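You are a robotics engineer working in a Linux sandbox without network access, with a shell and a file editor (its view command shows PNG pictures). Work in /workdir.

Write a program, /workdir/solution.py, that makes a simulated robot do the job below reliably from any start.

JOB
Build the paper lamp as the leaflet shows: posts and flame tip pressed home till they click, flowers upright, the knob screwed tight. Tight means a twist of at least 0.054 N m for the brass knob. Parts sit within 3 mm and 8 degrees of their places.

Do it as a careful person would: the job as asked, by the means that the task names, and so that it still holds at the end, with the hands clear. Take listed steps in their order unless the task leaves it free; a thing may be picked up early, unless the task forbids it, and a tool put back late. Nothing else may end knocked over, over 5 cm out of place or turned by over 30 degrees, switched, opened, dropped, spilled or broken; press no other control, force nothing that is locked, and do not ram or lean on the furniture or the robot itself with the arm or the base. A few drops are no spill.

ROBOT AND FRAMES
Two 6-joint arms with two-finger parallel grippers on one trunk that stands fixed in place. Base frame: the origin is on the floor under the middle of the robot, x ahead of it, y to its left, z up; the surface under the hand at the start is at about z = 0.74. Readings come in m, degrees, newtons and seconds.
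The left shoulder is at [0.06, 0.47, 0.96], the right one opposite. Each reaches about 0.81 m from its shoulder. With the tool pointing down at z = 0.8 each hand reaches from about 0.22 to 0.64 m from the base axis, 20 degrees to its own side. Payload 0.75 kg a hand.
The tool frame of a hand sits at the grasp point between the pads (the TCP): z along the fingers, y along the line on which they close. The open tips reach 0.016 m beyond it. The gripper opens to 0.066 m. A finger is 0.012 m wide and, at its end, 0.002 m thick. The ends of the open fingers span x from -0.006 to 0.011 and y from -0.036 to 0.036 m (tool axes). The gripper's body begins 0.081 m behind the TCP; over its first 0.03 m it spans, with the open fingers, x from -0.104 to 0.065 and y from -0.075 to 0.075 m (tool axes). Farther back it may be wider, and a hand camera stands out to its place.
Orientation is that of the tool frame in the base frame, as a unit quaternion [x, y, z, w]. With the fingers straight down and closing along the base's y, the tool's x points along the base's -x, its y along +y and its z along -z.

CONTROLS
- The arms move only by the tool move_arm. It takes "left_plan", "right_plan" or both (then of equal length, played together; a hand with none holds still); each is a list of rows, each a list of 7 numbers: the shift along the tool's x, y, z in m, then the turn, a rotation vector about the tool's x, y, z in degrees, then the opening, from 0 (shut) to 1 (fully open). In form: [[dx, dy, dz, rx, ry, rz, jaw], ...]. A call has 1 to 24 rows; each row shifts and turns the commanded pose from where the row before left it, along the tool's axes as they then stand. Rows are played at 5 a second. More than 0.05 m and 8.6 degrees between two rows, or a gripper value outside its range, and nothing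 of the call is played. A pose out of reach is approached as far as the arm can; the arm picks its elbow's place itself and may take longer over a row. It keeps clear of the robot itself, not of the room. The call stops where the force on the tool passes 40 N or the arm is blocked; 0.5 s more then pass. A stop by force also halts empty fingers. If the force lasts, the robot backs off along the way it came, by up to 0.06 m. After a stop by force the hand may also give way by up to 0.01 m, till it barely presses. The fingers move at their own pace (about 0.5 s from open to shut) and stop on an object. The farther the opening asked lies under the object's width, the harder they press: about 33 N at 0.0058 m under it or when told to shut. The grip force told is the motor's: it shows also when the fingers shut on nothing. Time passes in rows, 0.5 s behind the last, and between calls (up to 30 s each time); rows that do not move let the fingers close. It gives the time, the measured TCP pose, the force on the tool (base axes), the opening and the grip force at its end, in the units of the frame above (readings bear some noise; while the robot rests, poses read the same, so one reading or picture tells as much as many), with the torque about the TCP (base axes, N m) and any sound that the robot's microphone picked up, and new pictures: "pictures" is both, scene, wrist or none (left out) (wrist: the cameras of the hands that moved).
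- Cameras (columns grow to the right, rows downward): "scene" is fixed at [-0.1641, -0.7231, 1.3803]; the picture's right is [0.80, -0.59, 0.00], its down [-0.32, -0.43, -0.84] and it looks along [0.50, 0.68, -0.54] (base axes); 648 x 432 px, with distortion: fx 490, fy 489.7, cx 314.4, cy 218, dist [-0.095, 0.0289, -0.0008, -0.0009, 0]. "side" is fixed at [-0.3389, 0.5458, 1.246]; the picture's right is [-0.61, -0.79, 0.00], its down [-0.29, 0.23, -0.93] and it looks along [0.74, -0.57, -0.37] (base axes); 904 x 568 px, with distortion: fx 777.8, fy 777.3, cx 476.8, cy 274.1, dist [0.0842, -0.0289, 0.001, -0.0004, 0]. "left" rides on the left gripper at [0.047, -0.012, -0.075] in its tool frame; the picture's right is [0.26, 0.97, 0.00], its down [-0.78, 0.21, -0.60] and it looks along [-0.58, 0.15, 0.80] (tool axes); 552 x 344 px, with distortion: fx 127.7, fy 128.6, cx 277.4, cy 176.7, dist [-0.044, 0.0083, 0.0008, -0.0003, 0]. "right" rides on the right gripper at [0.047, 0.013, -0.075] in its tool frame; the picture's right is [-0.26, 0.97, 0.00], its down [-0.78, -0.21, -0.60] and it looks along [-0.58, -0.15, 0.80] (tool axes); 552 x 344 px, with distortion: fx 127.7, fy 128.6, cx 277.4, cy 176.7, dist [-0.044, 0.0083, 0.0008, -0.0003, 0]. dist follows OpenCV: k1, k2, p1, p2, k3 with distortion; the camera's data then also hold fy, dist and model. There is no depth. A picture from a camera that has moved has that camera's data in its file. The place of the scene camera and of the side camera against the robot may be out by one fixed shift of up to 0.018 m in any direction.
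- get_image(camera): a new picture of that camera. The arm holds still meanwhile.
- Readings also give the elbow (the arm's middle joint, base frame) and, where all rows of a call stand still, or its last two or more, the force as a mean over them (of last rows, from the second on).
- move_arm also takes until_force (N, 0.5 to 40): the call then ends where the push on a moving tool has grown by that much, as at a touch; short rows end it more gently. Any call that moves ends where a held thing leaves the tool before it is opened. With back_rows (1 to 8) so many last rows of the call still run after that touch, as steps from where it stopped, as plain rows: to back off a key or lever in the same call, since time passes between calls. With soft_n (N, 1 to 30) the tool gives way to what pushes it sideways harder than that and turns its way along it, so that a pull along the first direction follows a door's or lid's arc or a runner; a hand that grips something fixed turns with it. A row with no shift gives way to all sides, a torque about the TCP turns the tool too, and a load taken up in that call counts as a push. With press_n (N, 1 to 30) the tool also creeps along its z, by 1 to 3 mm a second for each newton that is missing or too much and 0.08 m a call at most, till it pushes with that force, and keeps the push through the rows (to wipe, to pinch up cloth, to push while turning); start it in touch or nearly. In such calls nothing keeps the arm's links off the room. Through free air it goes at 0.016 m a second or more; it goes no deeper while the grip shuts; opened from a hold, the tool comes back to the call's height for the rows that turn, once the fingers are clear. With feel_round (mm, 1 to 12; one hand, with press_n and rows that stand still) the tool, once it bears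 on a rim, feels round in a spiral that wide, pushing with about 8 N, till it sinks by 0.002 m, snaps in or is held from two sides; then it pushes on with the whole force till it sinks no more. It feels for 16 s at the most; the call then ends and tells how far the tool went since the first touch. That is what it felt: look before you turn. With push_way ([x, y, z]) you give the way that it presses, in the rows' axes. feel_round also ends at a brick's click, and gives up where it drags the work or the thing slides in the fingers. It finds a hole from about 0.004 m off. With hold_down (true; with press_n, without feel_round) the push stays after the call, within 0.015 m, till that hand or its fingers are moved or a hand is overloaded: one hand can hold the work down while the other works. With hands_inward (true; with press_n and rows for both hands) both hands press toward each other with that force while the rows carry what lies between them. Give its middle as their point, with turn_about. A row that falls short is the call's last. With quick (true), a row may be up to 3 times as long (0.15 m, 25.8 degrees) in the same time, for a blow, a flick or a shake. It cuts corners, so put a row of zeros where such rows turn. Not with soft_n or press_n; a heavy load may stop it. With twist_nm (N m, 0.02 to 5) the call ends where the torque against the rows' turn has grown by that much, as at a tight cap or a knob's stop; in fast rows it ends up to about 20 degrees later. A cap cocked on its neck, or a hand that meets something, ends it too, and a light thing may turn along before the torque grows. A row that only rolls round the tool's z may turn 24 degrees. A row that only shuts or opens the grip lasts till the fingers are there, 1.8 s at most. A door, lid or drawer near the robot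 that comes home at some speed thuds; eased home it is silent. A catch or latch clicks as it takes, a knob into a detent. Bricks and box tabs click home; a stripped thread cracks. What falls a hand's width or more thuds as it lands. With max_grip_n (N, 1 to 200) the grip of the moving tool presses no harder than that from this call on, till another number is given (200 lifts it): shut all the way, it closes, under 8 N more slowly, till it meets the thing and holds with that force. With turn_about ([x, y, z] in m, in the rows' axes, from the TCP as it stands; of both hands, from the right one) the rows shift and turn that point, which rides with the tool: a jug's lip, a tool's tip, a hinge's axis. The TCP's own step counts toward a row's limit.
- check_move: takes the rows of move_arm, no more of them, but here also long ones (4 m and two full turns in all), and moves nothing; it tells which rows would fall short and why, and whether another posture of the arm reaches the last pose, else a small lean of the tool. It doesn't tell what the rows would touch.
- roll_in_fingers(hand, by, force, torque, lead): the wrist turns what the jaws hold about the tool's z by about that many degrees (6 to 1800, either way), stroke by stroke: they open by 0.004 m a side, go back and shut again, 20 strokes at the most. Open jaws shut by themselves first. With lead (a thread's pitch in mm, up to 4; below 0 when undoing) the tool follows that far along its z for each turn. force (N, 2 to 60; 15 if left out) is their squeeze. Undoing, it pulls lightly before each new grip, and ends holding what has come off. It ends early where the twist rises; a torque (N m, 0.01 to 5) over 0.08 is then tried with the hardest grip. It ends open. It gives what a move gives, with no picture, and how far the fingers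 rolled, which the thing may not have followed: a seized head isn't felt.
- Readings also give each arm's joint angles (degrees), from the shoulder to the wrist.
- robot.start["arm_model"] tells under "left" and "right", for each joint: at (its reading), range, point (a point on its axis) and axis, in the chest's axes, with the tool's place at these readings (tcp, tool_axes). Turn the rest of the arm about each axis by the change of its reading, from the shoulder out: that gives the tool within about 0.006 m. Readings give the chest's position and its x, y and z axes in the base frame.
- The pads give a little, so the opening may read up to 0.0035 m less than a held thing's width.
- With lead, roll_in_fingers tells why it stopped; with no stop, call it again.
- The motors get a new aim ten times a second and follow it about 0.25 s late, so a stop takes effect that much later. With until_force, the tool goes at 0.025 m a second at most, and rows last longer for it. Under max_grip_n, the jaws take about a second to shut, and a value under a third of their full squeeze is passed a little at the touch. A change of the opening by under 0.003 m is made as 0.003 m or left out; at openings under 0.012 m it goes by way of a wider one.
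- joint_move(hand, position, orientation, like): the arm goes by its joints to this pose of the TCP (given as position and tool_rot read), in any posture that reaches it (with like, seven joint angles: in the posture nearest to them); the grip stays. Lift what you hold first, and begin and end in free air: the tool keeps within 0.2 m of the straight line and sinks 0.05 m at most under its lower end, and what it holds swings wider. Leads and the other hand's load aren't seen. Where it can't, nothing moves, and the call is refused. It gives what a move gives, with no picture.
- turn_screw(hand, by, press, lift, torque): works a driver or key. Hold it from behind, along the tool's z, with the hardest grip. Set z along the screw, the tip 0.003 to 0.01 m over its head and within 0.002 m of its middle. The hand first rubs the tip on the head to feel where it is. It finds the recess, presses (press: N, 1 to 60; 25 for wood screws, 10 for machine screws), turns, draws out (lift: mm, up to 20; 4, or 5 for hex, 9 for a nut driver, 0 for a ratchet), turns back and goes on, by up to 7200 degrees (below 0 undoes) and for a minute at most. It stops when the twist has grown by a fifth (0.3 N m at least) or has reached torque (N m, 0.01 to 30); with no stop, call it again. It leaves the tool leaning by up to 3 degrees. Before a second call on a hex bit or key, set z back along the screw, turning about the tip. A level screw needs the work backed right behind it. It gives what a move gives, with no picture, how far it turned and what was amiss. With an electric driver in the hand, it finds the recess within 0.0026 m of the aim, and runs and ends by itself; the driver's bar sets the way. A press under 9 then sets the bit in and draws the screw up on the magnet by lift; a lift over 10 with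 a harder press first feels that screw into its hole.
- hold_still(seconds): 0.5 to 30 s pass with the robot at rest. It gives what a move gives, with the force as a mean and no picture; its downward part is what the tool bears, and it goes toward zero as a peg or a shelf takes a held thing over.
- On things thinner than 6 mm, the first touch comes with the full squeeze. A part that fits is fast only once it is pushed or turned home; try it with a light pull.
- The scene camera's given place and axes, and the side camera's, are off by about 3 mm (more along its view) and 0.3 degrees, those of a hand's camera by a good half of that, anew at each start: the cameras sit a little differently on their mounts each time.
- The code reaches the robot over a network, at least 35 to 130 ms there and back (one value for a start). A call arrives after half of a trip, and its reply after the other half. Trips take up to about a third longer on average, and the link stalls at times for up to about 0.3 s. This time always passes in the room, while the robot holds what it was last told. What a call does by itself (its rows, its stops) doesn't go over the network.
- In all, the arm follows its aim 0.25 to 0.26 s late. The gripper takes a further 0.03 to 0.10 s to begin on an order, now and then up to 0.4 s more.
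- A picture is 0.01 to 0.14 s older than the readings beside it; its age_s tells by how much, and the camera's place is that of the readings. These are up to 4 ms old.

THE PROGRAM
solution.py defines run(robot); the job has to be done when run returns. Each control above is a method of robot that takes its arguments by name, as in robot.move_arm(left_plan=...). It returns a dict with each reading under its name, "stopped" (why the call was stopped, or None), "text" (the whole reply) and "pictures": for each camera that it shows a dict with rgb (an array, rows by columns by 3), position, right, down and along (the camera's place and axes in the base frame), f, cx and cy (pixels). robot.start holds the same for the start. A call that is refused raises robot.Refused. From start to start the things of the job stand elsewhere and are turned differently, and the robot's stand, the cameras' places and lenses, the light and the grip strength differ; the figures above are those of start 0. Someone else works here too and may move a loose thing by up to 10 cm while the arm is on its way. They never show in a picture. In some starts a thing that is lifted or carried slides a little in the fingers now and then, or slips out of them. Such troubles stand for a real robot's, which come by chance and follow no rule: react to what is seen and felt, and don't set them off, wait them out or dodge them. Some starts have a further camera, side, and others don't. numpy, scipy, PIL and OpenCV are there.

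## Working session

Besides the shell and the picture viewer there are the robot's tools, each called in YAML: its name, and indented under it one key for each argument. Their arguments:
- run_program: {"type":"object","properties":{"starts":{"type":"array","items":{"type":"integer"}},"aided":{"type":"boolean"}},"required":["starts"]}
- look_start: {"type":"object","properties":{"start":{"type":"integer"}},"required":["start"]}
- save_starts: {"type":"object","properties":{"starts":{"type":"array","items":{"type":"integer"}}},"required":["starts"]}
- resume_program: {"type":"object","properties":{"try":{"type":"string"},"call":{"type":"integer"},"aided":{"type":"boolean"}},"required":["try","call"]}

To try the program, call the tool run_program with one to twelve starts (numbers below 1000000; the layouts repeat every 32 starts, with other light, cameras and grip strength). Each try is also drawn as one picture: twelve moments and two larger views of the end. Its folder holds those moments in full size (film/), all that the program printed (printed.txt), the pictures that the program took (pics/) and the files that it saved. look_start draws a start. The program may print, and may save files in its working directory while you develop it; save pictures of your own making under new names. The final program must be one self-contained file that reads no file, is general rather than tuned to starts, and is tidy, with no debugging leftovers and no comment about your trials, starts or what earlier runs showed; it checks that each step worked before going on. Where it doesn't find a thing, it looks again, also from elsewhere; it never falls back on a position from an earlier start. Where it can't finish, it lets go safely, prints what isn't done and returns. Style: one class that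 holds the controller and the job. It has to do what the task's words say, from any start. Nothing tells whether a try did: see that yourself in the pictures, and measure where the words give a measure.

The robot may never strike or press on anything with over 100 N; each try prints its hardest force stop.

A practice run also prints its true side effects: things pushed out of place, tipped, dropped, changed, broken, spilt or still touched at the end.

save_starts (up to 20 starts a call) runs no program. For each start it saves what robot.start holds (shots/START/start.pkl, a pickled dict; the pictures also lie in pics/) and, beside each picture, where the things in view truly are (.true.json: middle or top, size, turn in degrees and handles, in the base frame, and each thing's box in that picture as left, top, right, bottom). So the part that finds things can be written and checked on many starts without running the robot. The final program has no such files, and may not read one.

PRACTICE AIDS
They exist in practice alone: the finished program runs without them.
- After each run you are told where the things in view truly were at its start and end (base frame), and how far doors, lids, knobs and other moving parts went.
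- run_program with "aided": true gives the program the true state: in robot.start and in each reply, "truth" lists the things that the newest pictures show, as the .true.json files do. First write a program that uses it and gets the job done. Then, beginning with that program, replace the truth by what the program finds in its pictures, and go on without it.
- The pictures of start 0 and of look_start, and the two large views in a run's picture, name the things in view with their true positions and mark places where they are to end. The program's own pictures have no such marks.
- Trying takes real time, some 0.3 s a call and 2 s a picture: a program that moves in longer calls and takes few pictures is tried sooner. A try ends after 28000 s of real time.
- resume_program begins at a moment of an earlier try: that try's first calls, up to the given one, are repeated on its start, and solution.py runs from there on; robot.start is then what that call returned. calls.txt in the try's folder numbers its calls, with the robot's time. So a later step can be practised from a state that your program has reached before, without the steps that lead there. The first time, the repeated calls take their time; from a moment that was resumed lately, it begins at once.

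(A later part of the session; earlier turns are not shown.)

```bash
cd /workdir && sed -n 520,1000p dev/final.py
```

```text
        table -= table.mean(1, keepdims=True)
        index = np.clip(2 * tries.astype(np.float32) @ slope.T + table.shape[1] / 2, 0, table.shape[1] - 1)
        merit = table[np.arange(len(table)), index.astype(int)].mean(1) - 0.002 * (tries ** 2).sum(1)
        best, spread = tries[np.argsort(-merit)[:30]], spread * 0.55
        noise = rng.normal(size=(750, size)) * spread * rng.uniform(0.1, 1, (750, 1))
        tries = np.vstack([best, np.repeat(best, 25, 0) + noise])
    return best[0]


def fit_edges(views, group, freedom, pivot=None):
    """Fits a rigid group of things to the views; the columns of freedom are the twists it may be off by."""
    pivot = group[0].pose[:3, 3] if pivot is None else pivot

    def motion(amount):
        return twisted(pose(pivot), freedom @ amount) @ pose(-pivot)

    def gather(amount, reach):
        moved = [copy_at(thing, motion(amount) @ thing.pose) for thing in group]
        edges = [vars(edge_profiles(view, *visible_edges(view, moved), pivot, reach)) for view in views]
        edges = Record(**{key: np.concatenate([each[key] for each in edges]) for key in edges[0]})
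        return edges, edges.slope @ freedom

    amount = np.zeros(freedom.shape[1])
    failed = Record(motion=np.eye(4), pose=group[0].pose, quality=0.0, count=0)
    edges, slope = gather(amount, 1)
    if len(slope) < 8:
        return failed
    reach = min(np.ceil(2.5 * np.percentile(norm(slope, axis=1), 90)) + 2, 24)
    amount = best_shift(*gather(amount, reach))
    for width, scale in ((1.5, 1.0), (1.0, 0.6), (0.8, 0.45)):
        edges, slope = gather(amount, 3)
        if len(slope) < 8:
            return failed
        offset, score, brighter = nearest_edges(edges, width)
        slope = np.c_[slope, BLOOM * brighter]
        step = np.zeros(slope.shape[1])
        for _ in range(4):
            trust = 2 * edges.weight * score ** 2 / (1 + ((offset - slope @ step) / scale) ** 2) ** 2
            information = slope.T @ (slope * trust[:, None]) + np.eye(len(step))
            step = np.linalg.solve(information, slope.T @ (trust * offset) - np.r_[amount, 0])
        amount = amount + step[:-1]
    matched = (np.abs(offset - slope @ step) < 0.8) & (score > 0.25)
    return Record(motion=motion(amount), pose=motion(amount) @ group[0].pose,
                  quality=float(edges.weight @ matched / edges.weight.sum()), count=int(matched.sum()))


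def leeway(shift, tilt, spin, axes=np.eye(3)):
    """Twists along and about the given axes: shifts in m, tilts (about x and y) and spin (about z) in degrees."""
    sizes = np.r_[np.broadcast_to(shift, 3), rad(np.broadcast_to(tilt, 2)), rad(spin)]
    return (np.kron(np.eye(2), axes) * sizes)[:, sizes > 0]


def make_thing(name, shape, place=None, grow=-2e-5):
    return Record(name=name, shape=shape, pose=place, grow=grow, sure=False, clicked=False)


def copy_at(thing, place):
    return make_thing(thing.name, thing.shape, place, thing.grow)


# The parts. Each has its origin in the middle of its underside and z up.

def turned(profile, warm=True):
    """A shape turned from a (radius, height) profile."""
    solids = [cylinder(2 * min(a[0], b[0]) + abs(a[0] - b[0]) * 0.5 - 2e-4, (a[1], b[1]))
              for a, b in zip(profile, profile[1:]) if b[1] > a[1]]
    return make_shape(solids, [], profile, 0.0015, warm)


CORNERS = [(0.05 * i, 0.05 * j) for i in (-1, 1) for j in (-1, 1)]
BASE_TOP, SOCKET_DEPTH, POST_TOP, GROOVE = 0.022, 0.013, 0.145, 0.0024
BASE = make_shape([prism(0.1316, (0, 0.0218)), cylinder(0.0492, (0, 0.0284))],
                  [prism(0.0169, (BASE_TOP - SOCKET_DEPTH, 0.03), at) for at in CORNERS]
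                  + [cylinder(0.0395, (0.0218, 0.03))],
                  [(0.03, 0.022), (0.0248, 0.022), (0.0248, 0.0285), (0.0195, 0.0285), (0.0195, 0.022), (0, 0.022)])
POST = make_shape([prism(0.016, (0, POST_TOP)), cylinder(0.0078, (0, 0.154))],
                  [box(*pair, (0.0123, 0.146)) for side in ((0.0046, 0.009), (-0.009, -0.0046))
                   for pair in ((side, (-GROOVE, GROOVE)), ((-GROOVE, GROOVE), side))],
                  [(0.004, POST_TOP), (0.004, 0.154), (0.003, 0.155), (0, 0.155)])
PANE = make_shape([box((-0.045, 0.045), (-0.002, 0.002), (0, 0.13))],
                  [box((-0.0351, 0.0351), face, (0.007, 0.123)) for face in ((-0.003, -0.0019), (0.0019, 0.003))])
PANE_CORNERS = np.array([-0.045 * X, 0.045 * X])
LID = make_shape([prism(0.128, (0, 0.01)), cylinder(0.0058, (0, 0.02))],
                 [prism(0.0098, (-0.001, 0.011), at) for at in CORNERS]
                 + [prism(0.033, (-0.001, 0.011), 0.49 * np.array(at)) for at in CORNERS],
                 [(0.003, 0.01), (0.003, 0.02), (0, 0.02)])
CANDLE = turned([(0, 0), (0.019, 0), (0.019, 0.0414), (0.0034, 0.0414), (0.0034, 0.049), (0, 0.049)], warm=False)
FLAME = turned([(0.0034, 0.008), (0.0034, 0), (0.008, 0), (0.008, 0.0095), (0.0089, 0.015), (0.006, 0.025), (0.0005, 0.035),
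                (0, 0.035)])
KNOB = turned([(0, 0), (0.0086, 0), (0.0086, 0.012), (0.0138, 0.012), (0.0138, 0.0208), (0, 0.0208)])

# The board with its rack and rails, the room round it, and a hand as it blocks a view.
RACK = box((-0.04, 0.07), (0.115, 0.3), (MAT_Z, 0.776))
SLOTS = [pose([0.015, 0.135 + 0.048 * k, 0.75]) for k in range(4)]
BEDS = [pose([-0.125 + 0.048 * k, -0.1122, 0.766], turn(X * np.pi / 2)) for k in range(4)]
BOARD = make_shape([RACK] + [box((-0.15, 0.045), (y - 0.005, y + 0.005), (MAT_Z, 0.758)) for y in (-0.23, -0.15)])
ROOM = Record(solids=[box((DESK_EDGE, 0.6), (-0.9, 0.9), (0.6, DESK_Z)),
                      box(*np.c_[MAT_MIDDLE - MAT_HALF, MAT_MIDDLE + MAT_HALF], (0.6, MAT_Z)),
                      box((0.1, 0.6), (-0.9, 0.9), (0.6, 0.78)), box((0.17, 0.6), (-0.9, 0.9), (0.6, 0.9)),
                      box((0.12, 0.6), (-0.5, 0), (0.6, 0.86)), box((0.15, 0.6), (-0.5, 0), (0.6, 1.01)),
                      box((DESK_EDGE, 0.6), (0.47, 0.9), (0.6, 0.87)), box((DESK_EDGE, 0.6), (-0.9, -0.56), (0.6, 0.8)),
                      box((-0.12, 0.6), (-0.9, -0.68), (0.97, 1.3)), box((0.25, 0.6), (-0.9, 0.9), (0.6, 2))])
TRUNK = Record(solids=[box((-0.5, 0.178), (-0.62, 0.62), (0, 0.836))])
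PEDESTAL = Record(solids=[cylinder(0.31, (-0.3, -0.11)), cylinder(0.22, (-0.3, 0.04))])


def hand_shape(opening):
    blocks = [box((-0.02, 0.025), (-0.075, 0.075), (-0.1, -0.075)), box((-0.105, 0.068), (-0.024, 0.024), (-0.14, -0.068)),
              prism(0.075, (-0.5, -0.1))]
    for depth, side in itertools.product(np.arange(0.008, 0.095, 0.008), (-1, 1)):
        size = min(depth, 0.07)
        across = sorted(side * (opening / 2 + np.array([0.0, 0.002 + 0.35 * size])))
        blocks.append(box((-0.001 - 0.33 * size, 0.01 + 0.3 * size), across, (0.016 - depth, 0.024 - depth)))
    return Record(solids=blocks, holes=[], low=np.array([-0.105, -0.075, -0.5]), high=np.array([0.068, 0.075, 0.016]))


def finger_edges(opening):
    """The outline of both fingers, as a shape without a body."""
    lines = np.vstack([(FINGER_OUTLINE + Y * opening / 2) * [1, side, 1] for side in (-1, 1)])
    counts = np.ceil(norm(lines[:, 1] - lines[:, 0], axis=1) / 0.002).astype(int)
    return Record(points=np.vstack([np.linspace(*line, n) for line, n in zip(lines, counts)]),
                  tangents=np.repeat(unit(lines[:, 1] - lines[:, 0]), counts, 0), flanks=np.zeros((0, 4)),
                  solids=[], holes=[], low=np.zeros(3), high=np.zeros(3), warm=False)


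def board_likeness(view, shifts):
    """How well warm wood and grey mat in a view match the board's plan, for each shift of the camera."""
    points = np.array([(x, y, MAT_Z) for x in np.arange(-0.18, 0.1, 0.01) for y in np.arange(-0.455, 0.46, 0.014)])
    warm = (np.abs(points[:, :2] - MAT_MIDDLE) > MAT_HALF).any(1)
    points[warm, 2] = DESK_Z
    for block in (*BOARD.solids, prism(0.132, (0, MAT_Z + BASE_TOP))):
        on = ((points[:, :2] > block.low[:2]) & (points[:, :2] < block.high[:2])).all(1)
        points[on, 2], warm[on] = block.high[2], True
    pixels = project(view, points - np.asarray(shifts)[:, None])
    colour = sample(view.soft, pixels)
    weight = in_sight(view, pixels) * (colour.mean(-1) > 60) + 1e-6
    warmth = np.log(colour[..., 0] / colour[..., 2])
    a, b = (c - (c * weight).sum(1, keepdims=True) / weight.sum(1, keepdims=True) for c in (warmth, warm + 0 * warmth))
    return (a * b * weight).sum(1) / np.sqrt((a * a * weight).sum(1) * len(points) + 1e-9)


# Finding loose parts: colour tells where to try, edges tell which part it is and how it lies.

def rests(*leans):
    """The turns in which a part can lie, from pairs of a lean in degrees and a count of headings."""
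    return [turn(Z * 2 * np.pi * k / count) @ turn(Y * rad(lean)) for lean, count in leans for k in range(count)]


def looks(tint, steady, other=()):
    """A part's colour, the turns in which it may be put down, and the others in which it may be found."""
    return Record(tint=tint, steady=steady, rests=[*steady, *other])


LOOKS = {"candle": looks("pale", rests((0, 1)), rests((90, 8), (-18, 1))),
         "flame": looks("yellow", rests((86, 12)), rests((106, 12), (0, 1))),
         "knob": looks("yellow", rests((0, 1), (68, 8)), rests((180, 1))),
         "lid": looks("dark", rests((0, 48))[:12]),
         "base": looks("dark", rests((0, 48))[:12]),
         "pane": looks("wood", [], [turn(Z * rad(a)) @ turn(X * np.pi / 2) for a in range(0, 180, 10)]),
         "post": looks("dark", rests((90, 36)))}


def tint(view, points, kind):
    """How far, from 0 to 1, the picture at these points has a part's colour, and how far glare lets that be told."""
    colour = sample(view.soft, project(view, points))
    r, g, b = np.log(colour / view.grey).T
    red, yellow = r - g, g - b
    trust = np.where((colour.min(1) > 225) & (kind != "pale"), 0.1, 1.0)
    return np.clip({"yellow": (yellow - 1.3 * red - 0.1) / 0.15,
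                    "wood": (yellow - 0.05) / 0.15,
                    "dark": np.minimum((red - yellow) / 0.05, (red - 0.06) / 0.06),
                    "pale": (b + 0.2 - 3 * np.maximum(red - 0.1, 0) - 2 * np.maximum(yellow - 0.18, 0)
                             + 3 * np.clip(yellow - 0.02, 0, 0.08)) / 0.7}[kind], 0, 1), trust


def resting(shape, rotation, place):
    """The pose of a shape that lies on the mat or the desk with its middle over a place."""
    ground = MAT_Z if (np.abs(place - MAT_MIDDLE) < MAT_HALF).all() else DESK_Z
    middle = rotation @ shape.middle
    return pose([*(place - middle[:2]), ground - (shape.skin @ rotation[2]).min()], rotation)


def middle_of(thing):
    return apply(thing.pose, thing.shape.middle)


def kind_of(thing):
    return thing.name.split()[0]


def others_in(view, thing):
    return [other for other in view.blockers if other.name != thing.name]


def contrast(views, thing):
    """By how much a thing's outline, where it is thought to be, holds more of its colour than the rim round it."""
    size, local, sums = norm(thing.shape.high - thing.shape.low) / 2 + 0.003, inverse(thing.pose), np.zeros((2, 2))
    disc = np.stack(np.meshgrid(*[np.linspace(-size, size, 30)] * 2), -1).reshape(-1, 2)
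    for view in views:
        eye = view.pose[:3, 3]
        points = middle_of(thing) + disc @ np.linalg.svd([middle_of(thing) - eye])[2][1:]
        points = points[unblocked(view, points, others_in(view, thing))]
        inner, outer = (hidden(thing.shape, apply(local, eye), apply(local, 2 * points - eye), grow) for grow in (0, 0.004))
        colour, trust = tint(view, points, LOOKS[kind_of(thing)].tint)
        sums += [[colour[part] @ trust[part], trust[part].sum()] for part in (inner, outer & ~inner)]
    return (sums[:, 0] / (sums[:, 1] + 3)) @ [1, -1]


def fit_part(views, thing, shift, lean):
    """An edge fit of a single part that may be off by this much (m, degrees), with its contrast."""
    spin = lean if kind_of(thing) in ("base", "lid", "post", "pane") else 0
    fit = fit_edges(views, [thing], leeway(shift, lean, spin, thing.pose[:3, :3]), middle_of(thing))
    fit.contrast = contrast(views, copy_at(thing, fit.pose))
    return fit


def sightings(views, thing, count=4):
    """Fits of a part at the places where the views show most of its colour, best first."""
    look, shape, step = LOOKS[kind_of(thing)], thing.shape, 0.003
    cells = np.stack(np.meshgrid(np.arange(-0.21, 0.095, step), np.arange(-0.53, 0.47, step), indexing="ij"), -1)
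    level = MAT_Z + 0.55 * (shape.high - shape.low).min()
    points, total, known = np.c_[cells.reshape(-1, 2), np.full(cells.size // 2, level)], 0.0, 1e-9
    for view in views:
        way = view.pose[:3, 3] - points
        colour, trust = tint(view, points, look.tint)
        weight = trust * unblocked(view, points, others_in(view, thing)) * way[:, 2] ** 4 / norm(way, axis=1) ** 6
        total, known = total + weight * colour, known + weight
    plan, known = ((each.reshape(cells.shape[:2])).astype(np.float32) for each in (total / known, known > 0.3))
    reach = np.arange(-33, 34) * step
    patch = np.stack(np.meshgrid(reach, reach, [0.0], indexing="ij"), -1).reshape(-1, 3)
    answers = []
    for rotation in look.rests:
        local = inverse(resting(shape, rotation, np.zeros(2)))
        inner = hidden(shape, apply(local, Z * 9), apply(local, patch + Z * DESK_Z)).reshape(67, 67).astype(np.float32)
        outer = cv2.dilate(inner, cv2.getStructuringElement(cv2.MORPH_ELLIPSE, (7, 7))) - inner
        inside, around = (cv2.filter2D(plan * known, -1, mask, borderType=0)
                          / (cv2.filter2D(known, -1, mask, borderType=0) + 0.15 * mask.sum()) for mask in (inner, outer))
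        answers.append((inside - around) * (cv2.filter2D(known, -1, inner, borderType=0) > 0.5 * inner.sum()))
    answers, fits, first = np.array(answers), [], np.max(answers)
    for _ in range(count):
        best = answers.max()
        if best < (0.4 * first if fits else 0.06):
            break
        place = cells[np.unravel_index(answers.max(0).argmax(), plan.shape)]
        near = norm(cells - place, axis=-1) < 0.008
        nearest = sorted(views, key=lambda view: norm(view.pose[:3, 3] - [*place, level]) + (
            not unblocked(view, np.array([[*place, level]]), others_in(view, thing))[0]))[:3]
        for k in np.argsort(-answers[:, near].max(1))[:8]:
            if answers[k, near].max() > 0.75 * best:
                guess = resting(shape, look.rests[k], cells[near][answers[k, near].argmax()])
                fit = fit_part(nearest, copy_at(thing, guess), 0.0035, 9 if shape.high[2] > 0.02 else 3)
                fits.append(fit)
        answers[:, norm(cells - place, axis=-1) < 0.02] = 0
    return sorted(fits, key=lambda fit: -fit.quality * fit.contrast)


# How each part is handled. A hold is a tool pose in the part's frame, listed with how much it is disliked.

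def hold(point, tilt, depth):
    """The fingers lean by tilt degrees toward the part's x and reach past the point by depth."""
    return tool_pose(point, 0, tilt) @ pose([-0.004, 0, depth - 0.016])


def handling(width, play, count, holds, lift=0.03, **seating):
    """A way to hold a part: its width there, the room for each open finger, how many turns of it are alike."""
    spins = [pose((0, 0, 0), turn(Z * 2 * np.pi * k / count)) for k in range(count)]
    return Record(width=width, opening=width + 2 * play, spins=spins, holds=holds, lift=lift, **seating)


# A part meets the rim of its seat at one height over its place, is inside at another, and is let go by a third.
HANDLING = {
    "candle": handling(0.038, 0.009, 18, [(abs(t - 35) / 30, hold((0, 0, 0.027), t, 0.009)) for t in (0, 15, 30, 45, 60)],
                       rim=0.0065, inside=0.0035, rest=0.0, free=0.0, lean=4, lead=0.0012),
    "flame": handling(0.017, 0.0045, 24,
                      [(abs(abs(t) - 52) / 25 + 0.5 * (t < 0) + (depth < 0.003), hold((0, 0, 0.012), t, depth))
                       for depth, tilts in ((0.0045, (35, 50, 65, 78, 95, 120)), (0.0022, (60, 90)))
                       for t in (*tilts, *np.negative(tilts))],
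                      rim=0.0085, inside=0.0072, rest=0.006, free=0.0),
    "post": handling(0.016, 0.006, 4, [(abs(t - 55) / 20, hold((0, 0, 0.07), t, 0.005)) for t in (45, 55, 65, 75, 90)],
                     rim=SOCKET_DEPTH, inside=SOCKET_DEPTH - 0.003, rest=0.003, free=0.0, lean=6, lead=0.0017, shown=0.06),
    "pane": handling(0.004, 0.007, 2,
                     [(abs(t - 25) / 20, hold((-0.015, 0, 0.118), t, 0.005)) for t in (22, 33, 45, 60)], 0.04,
                     rim=0.132, free=0.025, shown=0.142),
    "lid": handling(0.016, 0.005, 4, [(abs(t - 15) / 20, hold((-0.022, 0, 0.0065), t, 0.0046 - t / 25000)) for t in (0, 15, 30, 45)],
                    rim=0.01, inside=0.007, rest=0.0, free=0.0, lean=0, lead=0.0),
    "knob": handling(0.028, 0.007, 18, [(abs(t) / 30 + 0.5 * (t < 0), hold((0, 0, 0.016), t, 0.007))
                                        for t in (0, 20, 35, 50, 65, 85, -20, -35, -50, -65, -85)],
                     rim=0.01, inside=0.0083, rest=0.007, free=0.0, lean=0, lead=0.0006)}
PRESSING = {
    "post": handling(0.008, 0.009, 4, [(t / 30, hold((0, 0, POST_TOP + 0.0045 + t / 13000), t, 0)) for t in range(0, 76, 15)]),
    "flame": handling(0.014, 0.006, 18, [(t / 30, hold((0, 0, 0.024), t, 0.003)) for t in range(0, 76, 15)])}
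PASSING = {
    "post": handling(0.016, 0.006, 4, [(0, hold((0, 0, 0.12), 60, 0.005)), (0.5, hold((0, 0, 0.12), 80, 0.005))]),
    "pane": handling(0.004, 0.007, 2, [(0, hold((-0.031, 0, 0.123), 60, 0.005)), (1, hold((-0.039, 0, 0.11), 80, 0.005)),
                                       (4, hold((0, 0, 0.124), 45, 0.004))], 0.04)}
ENDWISE = {"flame": handling(0.035, 0.005, 36, [(1, pose(Z * 0.0175, turn(X * rad(a))) @ hold((0, 0, 0), 0, 0.004))
                                                for a in (-90, 90)])}
SEATS = {"candle": [pose(Z * BASE_TOP)],
         "flame": [pose(Z * (BASE_TOP + 0.0418))],
         "post": [pose([*CORNERS[k], BASE_TOP - SOCKET_DEPTH]) for k in (0, 3, 2, 1)],
         "pane": [pose((0, 0, 0), turn(Z * rad(a))) @ pose([0, 0.05, BASE_TOP]) for a in (0, 270, 180, 90)],
         "lid": [pose(Z * 0.154)],
         "knob": [pose(Z * 0.164)]}
TRIAL_LIFT = {"flame": 0.002, "knob": 0.004}  # less than takes the candle out of its ring, or the lid off its pegs
PITCH, TIGHT, SCREWING_GRIP = 0.001, 0.054, 14.0
FINISHED = make_shape([prism(0.132, (0, 0.165)), cylinder(0.006, (0, 0.174))])


class Stuck(Exception):
    """A step cannot be done from here."""


class Unreachable(Stuck):
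    """The robot would not play a move; nothing of it was sent."""


class LampBuilder:
    """The controller of both arms and the job. All poses are in the board's frame."""

    def __init__(self, robot):
        self.robot, self.reply, self.random = robot, robot.start, np.random.default_rng(0)
        self.left, self.right = self.arms = [self.make_arm(side) for side in ("left", "right")]
        self.take_readings(robot.start)
        for arm in self.arms:
            self.lose_command(arm)
        self.board, self.things, self.lamp, self.twists = make_thing("board", BOARD, np.eye(4)), [], [], []

    def other(self, arm):
        return self.left if arm is self.right else self.right

    # Calibration: from the motors' readings to the true poses of the camera and the fingers.

    def make_arm(self, side):
        start = self.robot.start
        read = pose(start[side + "_position"], Rotation.from_quat(start[side + "_tool_rot"]).as_matrix())
        mount = inverse(read) @ make_view(start["pictures"][side]).pose
        spread = np.r_[rad([1.5, 1, 1, 3, 2, 1]), [0.003] * 3, rad([0.5] * 3), 0.03, 0.03, 0.005]
        return Record(side=side, mount=mount, eye=mount.copy(), errors=np.zeros(15), covariance=np.diag(spread ** 2),
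                      anchor=None, lessons=0, grey=np.full(3, 128.0), masks={}, jaw=1.0, held=None, grip=None,
                      way=HANDLING["candle"])

    @staticmethod
    def model_camera(arm, q):
        tool = chain(arm.side, q + arm.errors[:6])[0]
        return shifted(tool @ pose(arm.errors[6:9], turn(arm.errors[9:12])) @ arm.mount, arm.errors[12:])

    def model_slope(self, arm, q):
        """How the camera moves with each error: joint offsets, the tool's offset, the robot's place."""
        tool, camera = chain(arm.side, q + arm.errors[:6])[0], self.model_camera(arm, q)
        axes, lever = tool[:3, :3], camera[:3, 3] - arm.errors[12:] - tool[:3, 3]
        slope = np.zeros((6, 15))
        slope[:, :6] = jacobian(arm.side, q + arm.errors[:6], tool[:3, 3] + lever)
        slope[:3, 6:9], slope[:3, 9:12], slope[3:, 9:12] = axes, np.cross(axes.T, lever).T, axes
        slope[:3, 12:] = np.eye(3)
        return slope

    def camera_at(self, arm, q):
        """The model's camera pose, corrected by the last sighting as far as that was near."""
        camera = self.model_camera(arm, q)
        if arm.anchor is None:
            return camera
        return twisted(camera, arm.anchor[1] * np.exp(-(norm(q - arm.anchor[0]) / 0.5) ** 2))

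    def tool(self, arm, q=None):
        return self.camera_at(arm, arm.q if q is None else q) @ inverse(arm.eye)

    def solve(self, arm, tool):
        """The joint readings at which the fingers truly have this pose, or None."""
        ideal = tool @ arm.eye @ inverse(pose(arm.errors[6:9], turn(arm.errors[9:12])) @ arm.mount)
        ideal = shifted(ideal, -arm.errors[12:])
        for _ in range(2):
            q = joints_for(arm.side, ideal)
            if q is None:
                return None
            q = q - arm.errors[:6]
            if not ((q > JOINT_LOW) & (q < JOINT_HIGH)).all():
                return None
            if arm.anchor is None or norm(q - arm.anchor[0]) > 1:
                break
            ideal = twisted(ideal, twist_between(self.tool(arm, q), tool))
        return q

    def learn(self, arm, fit):
        """Adds a true camera pose to the arm's calibration."""
        q, noise = arm.q.copy(), np.linalg.inv(fit.information + np.eye(6))
        slope, miss = self.model_slope(arm, q), twist_between(self.model_camera(arm, q), fit.pose)
        gain = arm.covariance @ slope.T @ np.linalg.inv(slope @ arm.covariance @ slope.T + MODEL_SCATTER + noise)
        arm.errors, arm.lessons = arm.errors + gain @ miss, arm.lessons + 1
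        arm.covariance = arm.covariance - gain @ slope @ arm.covariance + np.eye(15) * 4e-9
        miss = twist_between(self.model_camera(arm, q), fit.pose)
        arm.anchor = (q, MODEL_SCATTER @ np.linalg.solve(MODEL_SCATTER + noise, miss))

    def listen(self, reply):
        """Puts a click in a reply down to the part in the hand."""
        if any(line.startswith("heard") and ("snap" in line or "click" in line) for line in reply["text"].splitlines()):
            for arm in self.arms:
                if arm.held is not None and self.gap_round(arm.held, arm.held.pose, self.lamp) < 0.005:
                    arm.held.clicked = True
        return reply

    def take_readings(self, reply):
        self.reply = reply
        for arm in self.arms:
            read = pose(reply[arm.side + "_position"], Rotation.from_quat(reply[arm.side + "_tool_rot"]).as_matrix())
            arm.q = joints_near(arm.side, rad(np.delete(reply[arm.side + "_joint angles"], 2)), read, (1e4, 1e3))
            arm.width, arm.squeeze = reply[arm.side + "_width"], reply[arm.side + "_finger_force"]
            self.carry_along(arm)
        self.listen(reply)

    def carry_along(self, arm):
        if arm.held is not None:
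            arm.held.pose = self.tool(arm) @ arm.grip

    # Motion: joint paths with the friction's dead band added, sent as rows.

    @staticmethod
    def lose_command(arm):
        """The robot has set the commanded pose itself: it lies somewhere near the readings."""
        arm.aim = arm.q + dead_band(arm.side, arm.q)[0]
        slope = jacobian(arm.side, arm.q, SHOULDER[arm.side])
        arm.doubt = slope @ slope.T * rad(1.0) ** 2 + np.eye(6) * 1e-5

    @staticmethod
    def track_command(arm, way, moved):
        """Corrects the commanded pose as it is kept here, from where a free move came to rest."""
        middle, half = dead_band(arm.side, arm.q)
        miss = arm.q + middle + way * moved * half - arm.aim
        slope = np.linalg.pinv(jacobian(arm.side, arm.q, SHOULDER[arm.side]))
        at_tool = np.linalg.pinv(jacobian(arm.side, arm.q))
        noise = at_tool @ MODEL_SCATTER @ at_tool.T + np.diag(np.where(moved, rad(0.06), 3 * half) ** 2)
        arm.doubt = arm.doubt + np.diag([3e-8] * 3 + [1e-7] * 3)
        if miss @ np.linalg.solve(slope @ arm.doubt @ slope.T + noise, miss) > 40:
            arm.doubt = arm.doubt + np.diag([4e-6] * 3 + [2e-5] * 3)
        gain = arm.doubt @ slope.T @ np.linalg.inv(slope @ arm.doubt @ slope.T + noise)
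        arm.aim, arm.doubt = arm.aim + slope @ gain @ miss, arm.doubt - gain @ slope @ arm.doubt

    def send(self, arm, aims, opening=None, **options):
        """Plays commanded joint angles, at least a row for each."""
        arm.jaw = arm.jaw if opening is None else float(np.clip(opening / FULL_OPENING, 0, 1))
        rows, last, path = [], chain(arm.side, arm.aim)[0], []
        for begin, end in zip([arm.aim, *aims], aims):
            rates = np.array([jacobian(arm.side, q) @ (end - begin) for q in np.linspace(begin, end, 4)])
            count = int(max(norm(rates[:, :3], axis=1).max() / 0.044, deg(norm(rates[:, 3:], axis=1).max()) / 7.6)) + 1
            for q in np.linspace(begin, end, count + 1)[1:]:
                here = chain(arm.side, q)[0]
                step, last = twist_between(np.eye(4), inverse(last) @ here), here
                rows.append([*map(float, step[:3]), *map(float, deg(step[3:])), arm.jaw])
                path.append(q)
        for first in range(0, len(rows), 24):
            plan = {arm.side + "_plan": rows[first:first + 24]}
            if len(rows) > 5 and "fall short" in self.robot.check_move(**plan)["text"]:
                raise Unreachable("the %s arm would fall short" % arm.side)
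            self.take_readings(self.robot.move_arm(**plan, **options))
            arm.aim = path[first:first + 24][-1]
            if self.reply["stopped"] or "out of reach" in self.reply["text"]:
                self.lose_command(arm)
                raise Stuck("the %s arm stopped: %s" % (arm.side, self.reply["stopped"] or "out of reach"))
            if self.emptied(arm):
                raise Stuck("the %s has slipped out of the fingers" % arm.held.name)

    @staticmethod
    def emptied(arm):
        return arm.held is not None and arm.width < 0.4 * arm.gauge

    def follow(self, arm, path, opening=None, push=None, free=True, **options):
        """Moves through joint readings, leading each joint by its friction; push adds a force (N) at the TCP."""
        aims, last, way, travel = [], arm.q, np.zeros(6), np.zeros(6)
        for q in path:
            moving = np.abs(q - last) > rad(0.05)
            travel = np.where(moving, np.where(np.sign(q - last) == way, travel, 0) + np.abs(q - last), travel)
            way, last = np.where(moving, np.sign(q - last), way), np.where(moving, q, last)
            middle, half = dead_band(arm.side, q)
            aims.append(q + middle + way * half)
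            if push is not None:
                torque = jacobian(arm.side, q)[:3].T @ push
                aims[-1] += torque / STIFFNESS + (way == 0) * np.clip(torque / STIFFNESS, -half, half)
        self.send(arm, aims, opening, **options)
        if free and push is None:
            self.track_command(arm, way, travel > rad(0.3))

    def creep(self, arm, tools, free=True):
```

```bash
cd /workdir && sed -n 1000,1420p dev/final.py
```

```text
    def creep(self, arm, tools, free=True):
        """Follows near tool poses closely: each joint first backs up, so that its friction lies on a known side."""
        path = self.through(arm, tools)
        way, (middle, half) = np.where(path[-1] < path[0], -1, 1), dead_band(arm.side, path[0])
        self.send(arm, [path[0] + middle - way * (half + rad(0.25))] * 3 + [q + middle + way * half for q in path])
        if free:
            self.track_command(arm, way, np.full(6, True))

    def through(self, arm, tools):
        path = [self.solve(arm, tool) for tool in tools]
        if any(q is None for q in path):
            raise Stuck("a pose is out of reach")
        return path

    def easy_path(self, arm, tools):
        """Joint readings for all of these tool poses, or None where one is at the end of the arm's reach."""
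        path = []
        for tool in tools:
            path.append(self.solve(arm, tool))
            if path[-1] is None or self.comfort(path[-1]) < 2:
                return None
        return path

    def line(self, arm, goal, step=0.02):
        """Joint readings along the straight line to a tool pose."""
        start = self.tool(arm)
        twist = twist_between(start, goal)
        count = int(max(norm(twist[:3]), norm(twist[3:]) * 0.2) / step) + 1
        return self.through(arm, [twisted(start, twist * k / count) for k in range(1, count + 1)])

    def glide(self, arm, goal, step=0.02, **options):
        self.follow(arm, self.line(arm, goal, step), **options)

    def settle(self, arm, goal, tolerance=0.001, tries=4, point=(0, 0, 0)):
        """Moves until the readings put a point of the tool frame within the tolerance of its goal."""
        for _ in range(tries):
            if norm(apply(self.tool(arm), point) - apply(goal, point)) < tolerance:
                return
            self.glide(arm, goal)

    def set_opening(self, arm, opening, **options):
        self.send(arm, [arm.aim], opening, **options)

    # Keeping clear of things.

    def spheres(self, arm, q, opening, loaded=True):
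        tool, origins = self.tool(arm, q), chain(arm.side, q + arm.errors[:6])[2] + arm.errors[12:]
        local = hand_spheres(round(opening, 3))
        if loaded and arm.held is not None:
            points = arm.held.shape.skin
            local = np.vstack([local, np.c_[apply(arm.grip, points), np.zeros(len(points))]])
        forearm = np.c_[np.linspace(origins[2], origins[3], 7), np.full(7, 0.04)]
        return np.vstack([np.c_[apply(tool, local[:, :3]), local[:, 3]], forearm])

    def clearance(self, arm, path, opening=None, ignore=(), alone=False, beside=None):
        """For each joint reading of a path, the gap between the arm with its load and all else (the other arm: beside)."""
        opening = max(arm.width, arm.jaw * FULL_OPENING) if opening is None else opening
        loaded = not any(arm.held is skipped for skipped in ignore)
        balls = np.array([self.spheres(arm, q, opening, loaded) for q in path])
        own = balls[..., :3] - arm.errors[12:]
        upper = np.array([chain(arm.side, q)[2][2] for q in path])[:, None] - SHOULDER[arm.side]
        along = np.clip(((own - SHOULDER[arm.side]) * upper).sum(-1) / UPPER_ARM ** 2, 0, 1)
        gaps = norm(own - SHOULDER[arm.side] - along[..., None] * upper, axis=-1) - 0.06
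        gaps[:, -7:] = 1
        gaps = np.minimum.reduce([gaps, distance(ROOM, balls[..., :3]), distance(TRUNK, own),
                                  distance(PEDESTAL, own - SHOULDER[arm.side])])
        for thing in (self.board, *self.things):
            if thing.pose is not None and not any(thing is skipped for skipped in (arm.held, *ignore)):
                gaps = np.minimum(gaps, distance(thing.shape, apply(inverse(thing.pose), balls[..., :3])))
        if not alone:
            other = self.other(arm)
            theirs = self.spheres(other, other.q if beside is None else beside, other.width)
            apart = cdist(balls[..., :3].reshape(-1, 3), theirs[:, :3]) - theirs[:, 3]
            gaps = np.minimum(gaps, apart.min(1).reshape(gaps.shape))
        return (gaps - balls[..., 3]).min(1)

    @staticmethod
    def comfort(q):
        """How far, in degrees, a posture is from a straight elbow, a straight wrist and the joints' ends."""
        return deg(min(q[2] - rad(25), q[4] - rad(12), rad(158) - q[2], *(JOINT_HIGH - q), *(q - JOINT_LOW)[[0, 1, 3, 5]]))

    def travel(self, arm, goal, margin=0.02):
        """Goes to joint readings by the shortest found way that keeps clear of things."""
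        ends = np.array([self.tool(arm, q)[:3, 3] for q in (arm.q, goal)])
        end_gaps = self.clearance(arm, [arm.q, goal])

        def passable(begin, end):
            path = np.linspace(begin, end, int(np.abs(end - begin) @ [0.6, 0.6, 0.5, 0.2, 0.25, 0.15] / 0.025) + 2)
            away = cdist([self.tool(arm, q)[:3, 3] for q in path], ends)
            need = np.minimum(margin, (np.minimum(0.7 * end_gaps, end_gaps - 0.002) + 0.15 * away).min(1))
            return all((self.clearance(arm, path[k::3]) > need[k::3]).all() for k in range(min(3, len(path))))

        def routes():
            """Ways through postures that are tried out from both ends, mostly backward and upward."""
            if passable(arm.q, goal):
                yield [arm.q, goal]
            trees = [[[arm.q]], [[goal]]]
            for attempt in range(400):
                mine, theirs = trees[attempt % 2], trees[1 - attempt % 2]
                route = mine[self.random.integers(len(mine)) if self.random.random() < attempt / 60 else 0]
                back, up = self.random.uniform(0.2, 1, 2) * [0.06, 0.15] * min(1.3, 0.4 + attempt / 15)
                via = self.solve(arm, shifted(self.tool(arm, route[-1]) @ pose(-Z * back), Z * up))
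                if via is None or self.comfort(via) < 3 or (attempt > 10 and self.random.random() < 0.5):
                    via = route[-1] + (theirs[0][0] - route[-1]) * self.random.uniform(0, attempt / 400, 6)
                    via += self.random.normal(size=6) * min(attempt, 40) * 0.005 - np.array([0, 3, 1.5, 0, 0, 0]) * up
                if self.comfort(via) > 3 and passable(route[-1], via):
                    mine.append([*route, via])
                    for rest in sorted(theirs, key=lambda each: norm(each[-1] - via))[:3]:
                        if passable(via, rest[-1]):
                            yield (mine[-1] + rest[::-1])[::1 - 2 * (attempt % 2)]

        for stops in itertools.islice(routes(), 12):
            ease = goal + (stops[-2] - goal) * min(0.5, rad(2) / max(np.abs(stops[-2] - goal).max(), 1e-9))
            with contextlib.suppress(Unreachable):
                return self.follow(arm, [*stops[1:-1], ease, goal])
        raise Stuck("there is no free way for the %s arm" % arm.side)

    def park(self, arm):
        q = joints_for(arm.side, tool_pose([0.24, -0.42 * MIRROR[arm.side], 1.06]))
        if np.abs(q - arm.q).max() > rad(5):
            self.travel(arm, q)

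    # Looking.

    def snap(self, arm):
        """A picture of the hand's camera, with the pose that the calibration gives it."""
        view = make_view(self.listen(self.robot.get_image(camera=arm.side))["pictures"][arm.side])
        arm.q = joints_near(arm.side, arm.q, view.pose @ inverse(arm.mount), (1e4, 1e4))
        opening, other = round(arm.width, 3), self.other(arm)
        if opening not in arm.masks:
            arm.masks[opening] = past_fingers(view, arm.eye, opening)
        view.free, view.pose, view.grey, view.opening = arm.masks[opening], self.camera_at(arm, arm.q), arm.grey, arm.width
        view.blockers = [self.board, make_thing("hand", hand_shape(other.width), self.tool(other), 0.002)]
        return view

    def look(self, arm):
        """A picture whose pose is put right on the mat's grid, which also calibrates the arm."""
        view = self.snap(arm)
        marks, slope = grid_marks(view), self.model_slope(arm, arm.q)
        if arm.anchor is None:
            fit = self.search_grid(arm, view, marks, 11)
        else:
            cover = [make_thing(thing.name, thing.shape, thing.pose, 0.002) for thing in self.things if thing.pose is not None]
            bare = unblocked(view, at_height(view.pose, marks.ray, MAT_Z + 0.0025), view.blockers + cover)
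            marks = Record(**{key: column[bare] for key, column in vars(marks).items()})
            weight = np.linalg.inv(slope @ arm.covariance @ slope.T + 2 * MODEL_SCATTER)
            fit = fit_grid(marks, view.pose, (view.pose, weight))
            if fit.share < 0.65:
                far = self.search_grid(arm, view, marks, 3)
                fit = far if far.share > 0.7 and far.hits > 1.3 * fit.hits + 150 else fit
        if fit.hits > 100 and (arm.lessons < 7 or norm(twist_between(view.pose, fit.pose) * [1, 1, 1, 0.2, 0.2, 0.1]) > 0.005):
            fit = self.right_cell(arm, view, marks, fit)
        view.sure = fit.hits > 100 and fit.share > 0.6
        if view.sure:
            self.learn(arm, fit)
            view.pose = self.camera_at(arm, arm.q)
            cells = np.floor((fit.points[:, :2] - MAT_MIDDLE) / GRID)
            cells, counts = np.unique(cells, axis=0, return_counts=True)
            middles = (cells[counts > 3] + 0.5) * GRID + MAT_MIDDLE
            if len(middles) > 15:
                middles = project(view, np.c_[middles, np.full(len(middles), MAT_Z)])
                view.grey = arm.grey = np.median(sample(view.soft, middles), axis=0)
        self.carry_along(arm)
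        view.blockers += [copy_at(thing, thing.pose) for thing in self.things if thing.pose is not None]
        return view

    def search_grid(self, arm, view, marks, span):
        """Finds the grid from far off."""
        fits = [fit_grid(marks, guess) for guess in grid_guesses(marks, view.pose, self.tool(arm)[:3, 3], span)]
        return max(fits, key=lambda each: each.hits, default=Record(hits=0, share=0.0))

    def right_cell(self, arm, view, marks, fit):
        """A grid fit may be off by whole cells: the edges of what stands on the mat tell which cell is which."""
        steps = (0, 1, -1) if arm.lessons else (0, 1, -1, 2, -2, 3, -3)
        cameras = [shifted(fit.pose, GRID * np.array([i, j, 0])) for i in steps for j in steps]
        known = [self.board] + [thing for thing in self.things if thing.pose is not None and thing is not arm.held]
        evidence = np.array([edge_evidence(view, camera, known) for camera in cameras])
        if evidence.max() > (1.5 * evidence[0] + 15 if arm.lessons else evidence[0]):
            return fit_grid(marks, cameras[evidence.argmax()])
        return fit

    def viewpoints(self, arm, point, span, shun, across):
        """Joint readings to see a point from about this far: unlike the views to shun, from above or along an axis."""
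        found = []
        for azimuth, tilt, farther in itertools.product(range(-120, 121, 20), range(-20, 76, 15), (1.0, 1.25, 1.6, 2.0)):
            axes, sight = tool_pose(point, azimuth, tilt), unit(np.array([-0.26, -0.06 * MIRROR[arm.side], 1.0]))
            way = axes[:3, :3] @ sight
            if across is None and tilt > 60 or across is not None and abs(way @ across) < 0.45:
                continue
            q = self.solve(arm, shifted(axes, -axes[:3, :3] @ (arm.eye[:3, 3] + farther * span * sight)))
            if q is not None and self.comfort(q) > 3:
                alike = sum(max(0.0, 1 - norm(way - unit(point - view.pose[:3, 3])) / 0.6) for view in shun)
                apt = way[2] if across is None else 0.7 * way[2] - abs(way @ across)
                found.append((2 * (apt + alike + farther) + 0.15 * norm(q - arm.q) - 0.01 * min(self.comfort(q), 25), q))
        tall = [thing for thing in self.things if thing.pose is not None and thing is not arm.held
                and distance(thing.shape, apply(inverse(thing.pose), point)) > 0.004]
        if self.lamp and distance(BASE, apply(inverse(self.lamp[0].pose), point)) < 0.004:
            tall = [thing for thing in tall if not self.built_in(thing)]
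        for _, q in sorted(found, key=lambda each: each[0]):
            eye = self.camera_at(arm, q)[:3, 3]
            if self.clearance(arm, [q])[0] > 0.025 and not any(
                    hidden(t.shape, apply(inverse(t.pose), eye), apply(inverse(t.pose), [point]), 0.003)[0] for t in tall):
                yield q

    def inspect(self, arm, point, span, shun=(), across=None):
        """A view of a point from about this far, or None where the arm cannot get one."""
        for q in itertools.islice(self.viewpoints(arm, np.asarray(point, float), span, shun, across), 1):
            self.travel(arm, q)
            return self.look(arm)
        return None

    def find_board(self):
        """Places the board roughly, from the first pictures of all cameras."""
        shifts = np.array([(-x, -y, 0) for x in np.arange(0.3, 0.7, 0.02) for y in np.arange(-0.3, 0.3, 0.02)])
        likeness = 0.0
        for name, picture in self.robot.start["pictures"].items():
            view = make_view(picture)
            if name in MIRROR:
                view.free = past_fingers(view, getattr(self, name).eye, FULL_OPENING)
            likeness = likeness + board_likeness(view, shifts)
        for arm in self.arms:
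            arm.errors[12:] = shifts[likeness.argmax()]

    def calibrate(self, arm, points):
        """Looks over the arm's side of the board; the views also show where the camera sits on the hand."""
        views = []
        for point in points:
            view = self.inspect(arm, [*point, MAT_Z], 0.23 if views else 0.27, views[-1:])
            views += [view] if view and view.sure else []
        if len(views) < 2:
            raise Stuck("the %s hand's camera does not find the craft board" % arm.side)
        own = [Record(**{**vars(view), "pose": arm.eye, "free": np.ones_like(view.free), "blockers": []})
               for view in views]
        fit = fit_edges(own, [make_thing("fingers", finger_edges(arm.width), np.eye(4))], leeway(0.002, 0, 0))
        if fit.quality > 0.5:
            arm.eye, arm.masks = inverse(fit.pose) @ arm.eye, {}
        return views

    # Finding parts.

    def nearest_arm(self, point):
        return min(self.arms, key=lambda arm: self.span(arm, point) + (arm.held is not None))

    @staticmethod
    def span(arm, point):
        return norm((point - SHOULDER[arm.side] - arm.errors[12:])[:2])

    def close_views(self, point, count=2, span=0.13):
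        arm, views = self.nearest_arm(point), []
        self.make_room(arm)
        for _ in range(count):
            view = self.inspect(arm, point, span, views)
            views += [view] if view else []
        return views

    def make_room(self, arm):
        if self.other(arm).held is None:
            self.park(self.other(arm))

    def confirm(self, thing):
        """Looks closely where a part is thought to lie; True, and its pose made exact, where it is there."""
        size = norm(thing.shape.high - thing.shape.low)
        views = self.close_views(middle_of(thing), 2, 0.11 + 0.4 * size)
        if not views:
            return False
        lean = 8 if size < 0.1 else 2
        fit = fit_part(views, thing, 0.003, lean)
        if fit.quality * fit.contrast < 0.3 or fit.quality < 0.85:
            near = [each for each in sightings(views, thing, 2)
                    if norm(apply(each.pose, thing.shape.middle) - middle_of(thing)) < 0.05]
            fit = max([fit, *near], key=lambda each: (each.quality + 0.05 * (each is fit)) * each.contrast)
        fit = fit_part(views, copy_at(thing, fit.pose), 0.002, lean)
        if fit.quality < 0.52 or fit.contrast < 0.2:
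            return False
        thing.pose, thing.sure = fit.pose, True
        return True

    def search(self, near):
        """Ever more views: round a point, then over the whole board, from near and from farther off."""
        if near is not None:
            yield self.close_views([*near[:2], MAT_Z], 3, 0.2)
        for span, arm in itertools.product((0.2, 0.27), [arm for arm in self.arms if arm.held is None]):
            self.make_room(arm)
            views = []
            for point in SURVEY[arm.side]:
                views += filter(None, [self.inspect(arm, [*point, MAT_Z], span, views[-1:])])
            yield views

    def find(self, thing):
        """Makes sure of where a loose part lies."""
        if thing.pose is not None and self.confirm(thing):
            return
        near, thing.pose = None if thing.pose is None else middle_of(thing), None
        for views in self.search(near):
            for fit in sightings(views, thing)[:2]:
                thing.pose = fit.pose
                if fit.quality * fit.contrast > 0.12 and self.confirm(thing):
                    return
                thing.pose = None
        raise Stuck("the %s is not to be found" % thing.name)

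    # Planning how to take and place.

    def stance(self, arm, thing, way, place, grasp, rise, ignore=()):
        """The easiest way for an arm to have this hold on a part at a place, with room to come, go and rise."""
        found = []
        for spin in way.spins:
            tool = place @ spin @ grasp
            path = self.easy_path(arm, [shifted(tool, Z * rise), tool, tool @ pose(-Z * 0.04)])
            if path:
                ease = min(self.comfort(q) for q in path)
                found.append(Record(cost=max(0, 22 - ease) ** 2 / 200 + 0.1 * (abs(path[1][5]) + abs(path[1][3])),
                                    arm=arm, way=way, spin=spin, grasp=grasp, path=path))
        best = None
        for each in sorted(found, key=lambda each: each.cost):
            if best is None or each.cost < best.cost:
                gap = self.clearance(arm, each.path, way.opening, [thing, *ignore], alone=True).min()
                each.cost += max(0, 0.006 - gap) * 150
                if gap > 0 and (best is None or each.cost < best.cost):
                    best = each
        return best

    def stances(self, thing, way, place, rise, ignore=()):
        """The stances of both arms for each hold, best first."""
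        found = []
        for arm, (dislike, grasp) in itertools.product(self.arms, way.holds):
            stance = self.stance(arm, thing, way, place, grasp, rise, ignore)
            if stance:
                stance.cost += dislike / 2
                found.append(stance)
        return sorted(found, key=lambda each: each.cost)

    @staticmethod
    def best(choices, thing):
        if not choices:
            raise Stuck("the %s is out of reach" % thing.name)
        return choices[0]

    @staticmethod
    def pair(takes, places):
        """The best stances in which one arm both takes a part and places it, or None."""
        pairs = [Record(cost=take.cost + place.cost, take=take, place=place) for take in takes for place in places
                 if take.arm is place.arm and take.grasp is place.grasp]
        return min(pairs, key=lambda each: each.cost, default=None)

    def at_seat(self, thing, seat):
        way = HANDLING[kind_of(thing)]
        return self.stances(thing, way, shifted(self.lamp[0].pose @ seat, Z * way.free), way.rim + 0.02 - way.free)

    def at_rest(self, thing, ways=HANDLING):
        way = ways.get(kind_of(thing))
        return self.stances(thing, way, thing.pose, way.lift) if way else []

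    def route(self, thing, seat):
        """The best way to bring a part to its seat, with one hand or from hand to hand, or None."""
        places = self.at_seat(thing, seat)
        routes = [self.pair(self.at_rest(thing), places)]
        for take in self.at_rest(thing, PASSING):
            routes += [Record(cost=take.cost + place.cost + (4 if place.arm is take.arm else 0.7), take=take, place=place)
                       for place in places]
        return min(filter(None, routes), key=lambda each: each.cost, default=None)

    @staticmethod
    def gap_round(thing, place, others):
        """The gap that a part at this place would leave to the others."""
        points = apply(place, thing.shape.skin)
        return min(distance(other.shape, apply(inverse(other.pose), points)).min()
                   for other in others if other.pose is not None and other is not thing)

    def free_places(self, thing, rests=None):
        """Poses in which a part can be put down on the mat, clear of all else, the nearest first."""
        spots = [np.array([x, y]) for x in (-0.115, -0.065, -0.005) for y in np.arange(-0.39, 0.4, 0.06)]
        for spot in sorted(spots, key=lambda spot: norm(spot - middle_of(thing)[:2])):
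            for rest in rests or LOOKS[kind_of(thing)].steady:
                place = resting(thing.shape, rest, spot)
                if self.gap_round(thing, place, [self.board, *self.things]) > 0.02:
                    yield place

    def takes(self, thing):
        return self.at_rest(thing)[:4] + self.at_rest(thing, ENDWISE)

    def stopover(self, thing, takes, places):
        """A way to take a part to a free place, or None; if possible one that leads on to one of the placing stances."""
        def there(stances):
            return list(filter(None, (self.stance(each.arm, thing, each.way, place, each.grasp, each.way.lift)
                                      for each in stances)))

        best = None
        for count, place in enumerate(self.free_places(thing) if takes and places else []):
            second = self.pair(there(places[:3]), places)
            onward = second.cost if second else 10 + 30 * self.span(places[0].arm, place[:3, 3])
            first = self.pair(takes, there(takes)) if best is None or onward < best.total else None
            if first and (best is None or onward + first.place.cost < best.total):
                best = Record(**vars(first), goal=place, onward=onward, total=onward + first.place.cost)
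            if best and best.total < 1.3 + 0.006 * count:
                break
        return best

    # Taking and letting go.

    def take(self, thing, stance, freedom=None, pivot=None):
        """Grips a part, after a last look at it from just above."""
        arm, way = stance.arm, stance.way
        arm.way = way
        self.set_opening(arm, way.opening)
        self.travel(arm, stance.path[2])
        view, fast = self.look(arm), self.built_in(thing)
        if fast:
            self.see_lamp([view])
        if freedom is None:
            small = norm(thing.shape.high - thing.shape.low) < 0.1
            freedom, pivot = leeway((0.003, 0.003, 0.0005), 1.5 if small else 0.4, 7 if small else 2), middle_of(thing)
        fit = fit_edges([view], [thing], freedom, pivot)
        thing.sure = False
        if fit.quality > 0.45:
            thing.pose = fit.pose
        elif not fast:
            raise Stuck("the %s is not where it was" % thing.name)
        tool = thing.pose @ stance.spin @ stance.grasp
        self.glide(arm, tool @ pose(-Z * 0.015))
        self.glide(arm, tool, 0.008)
```

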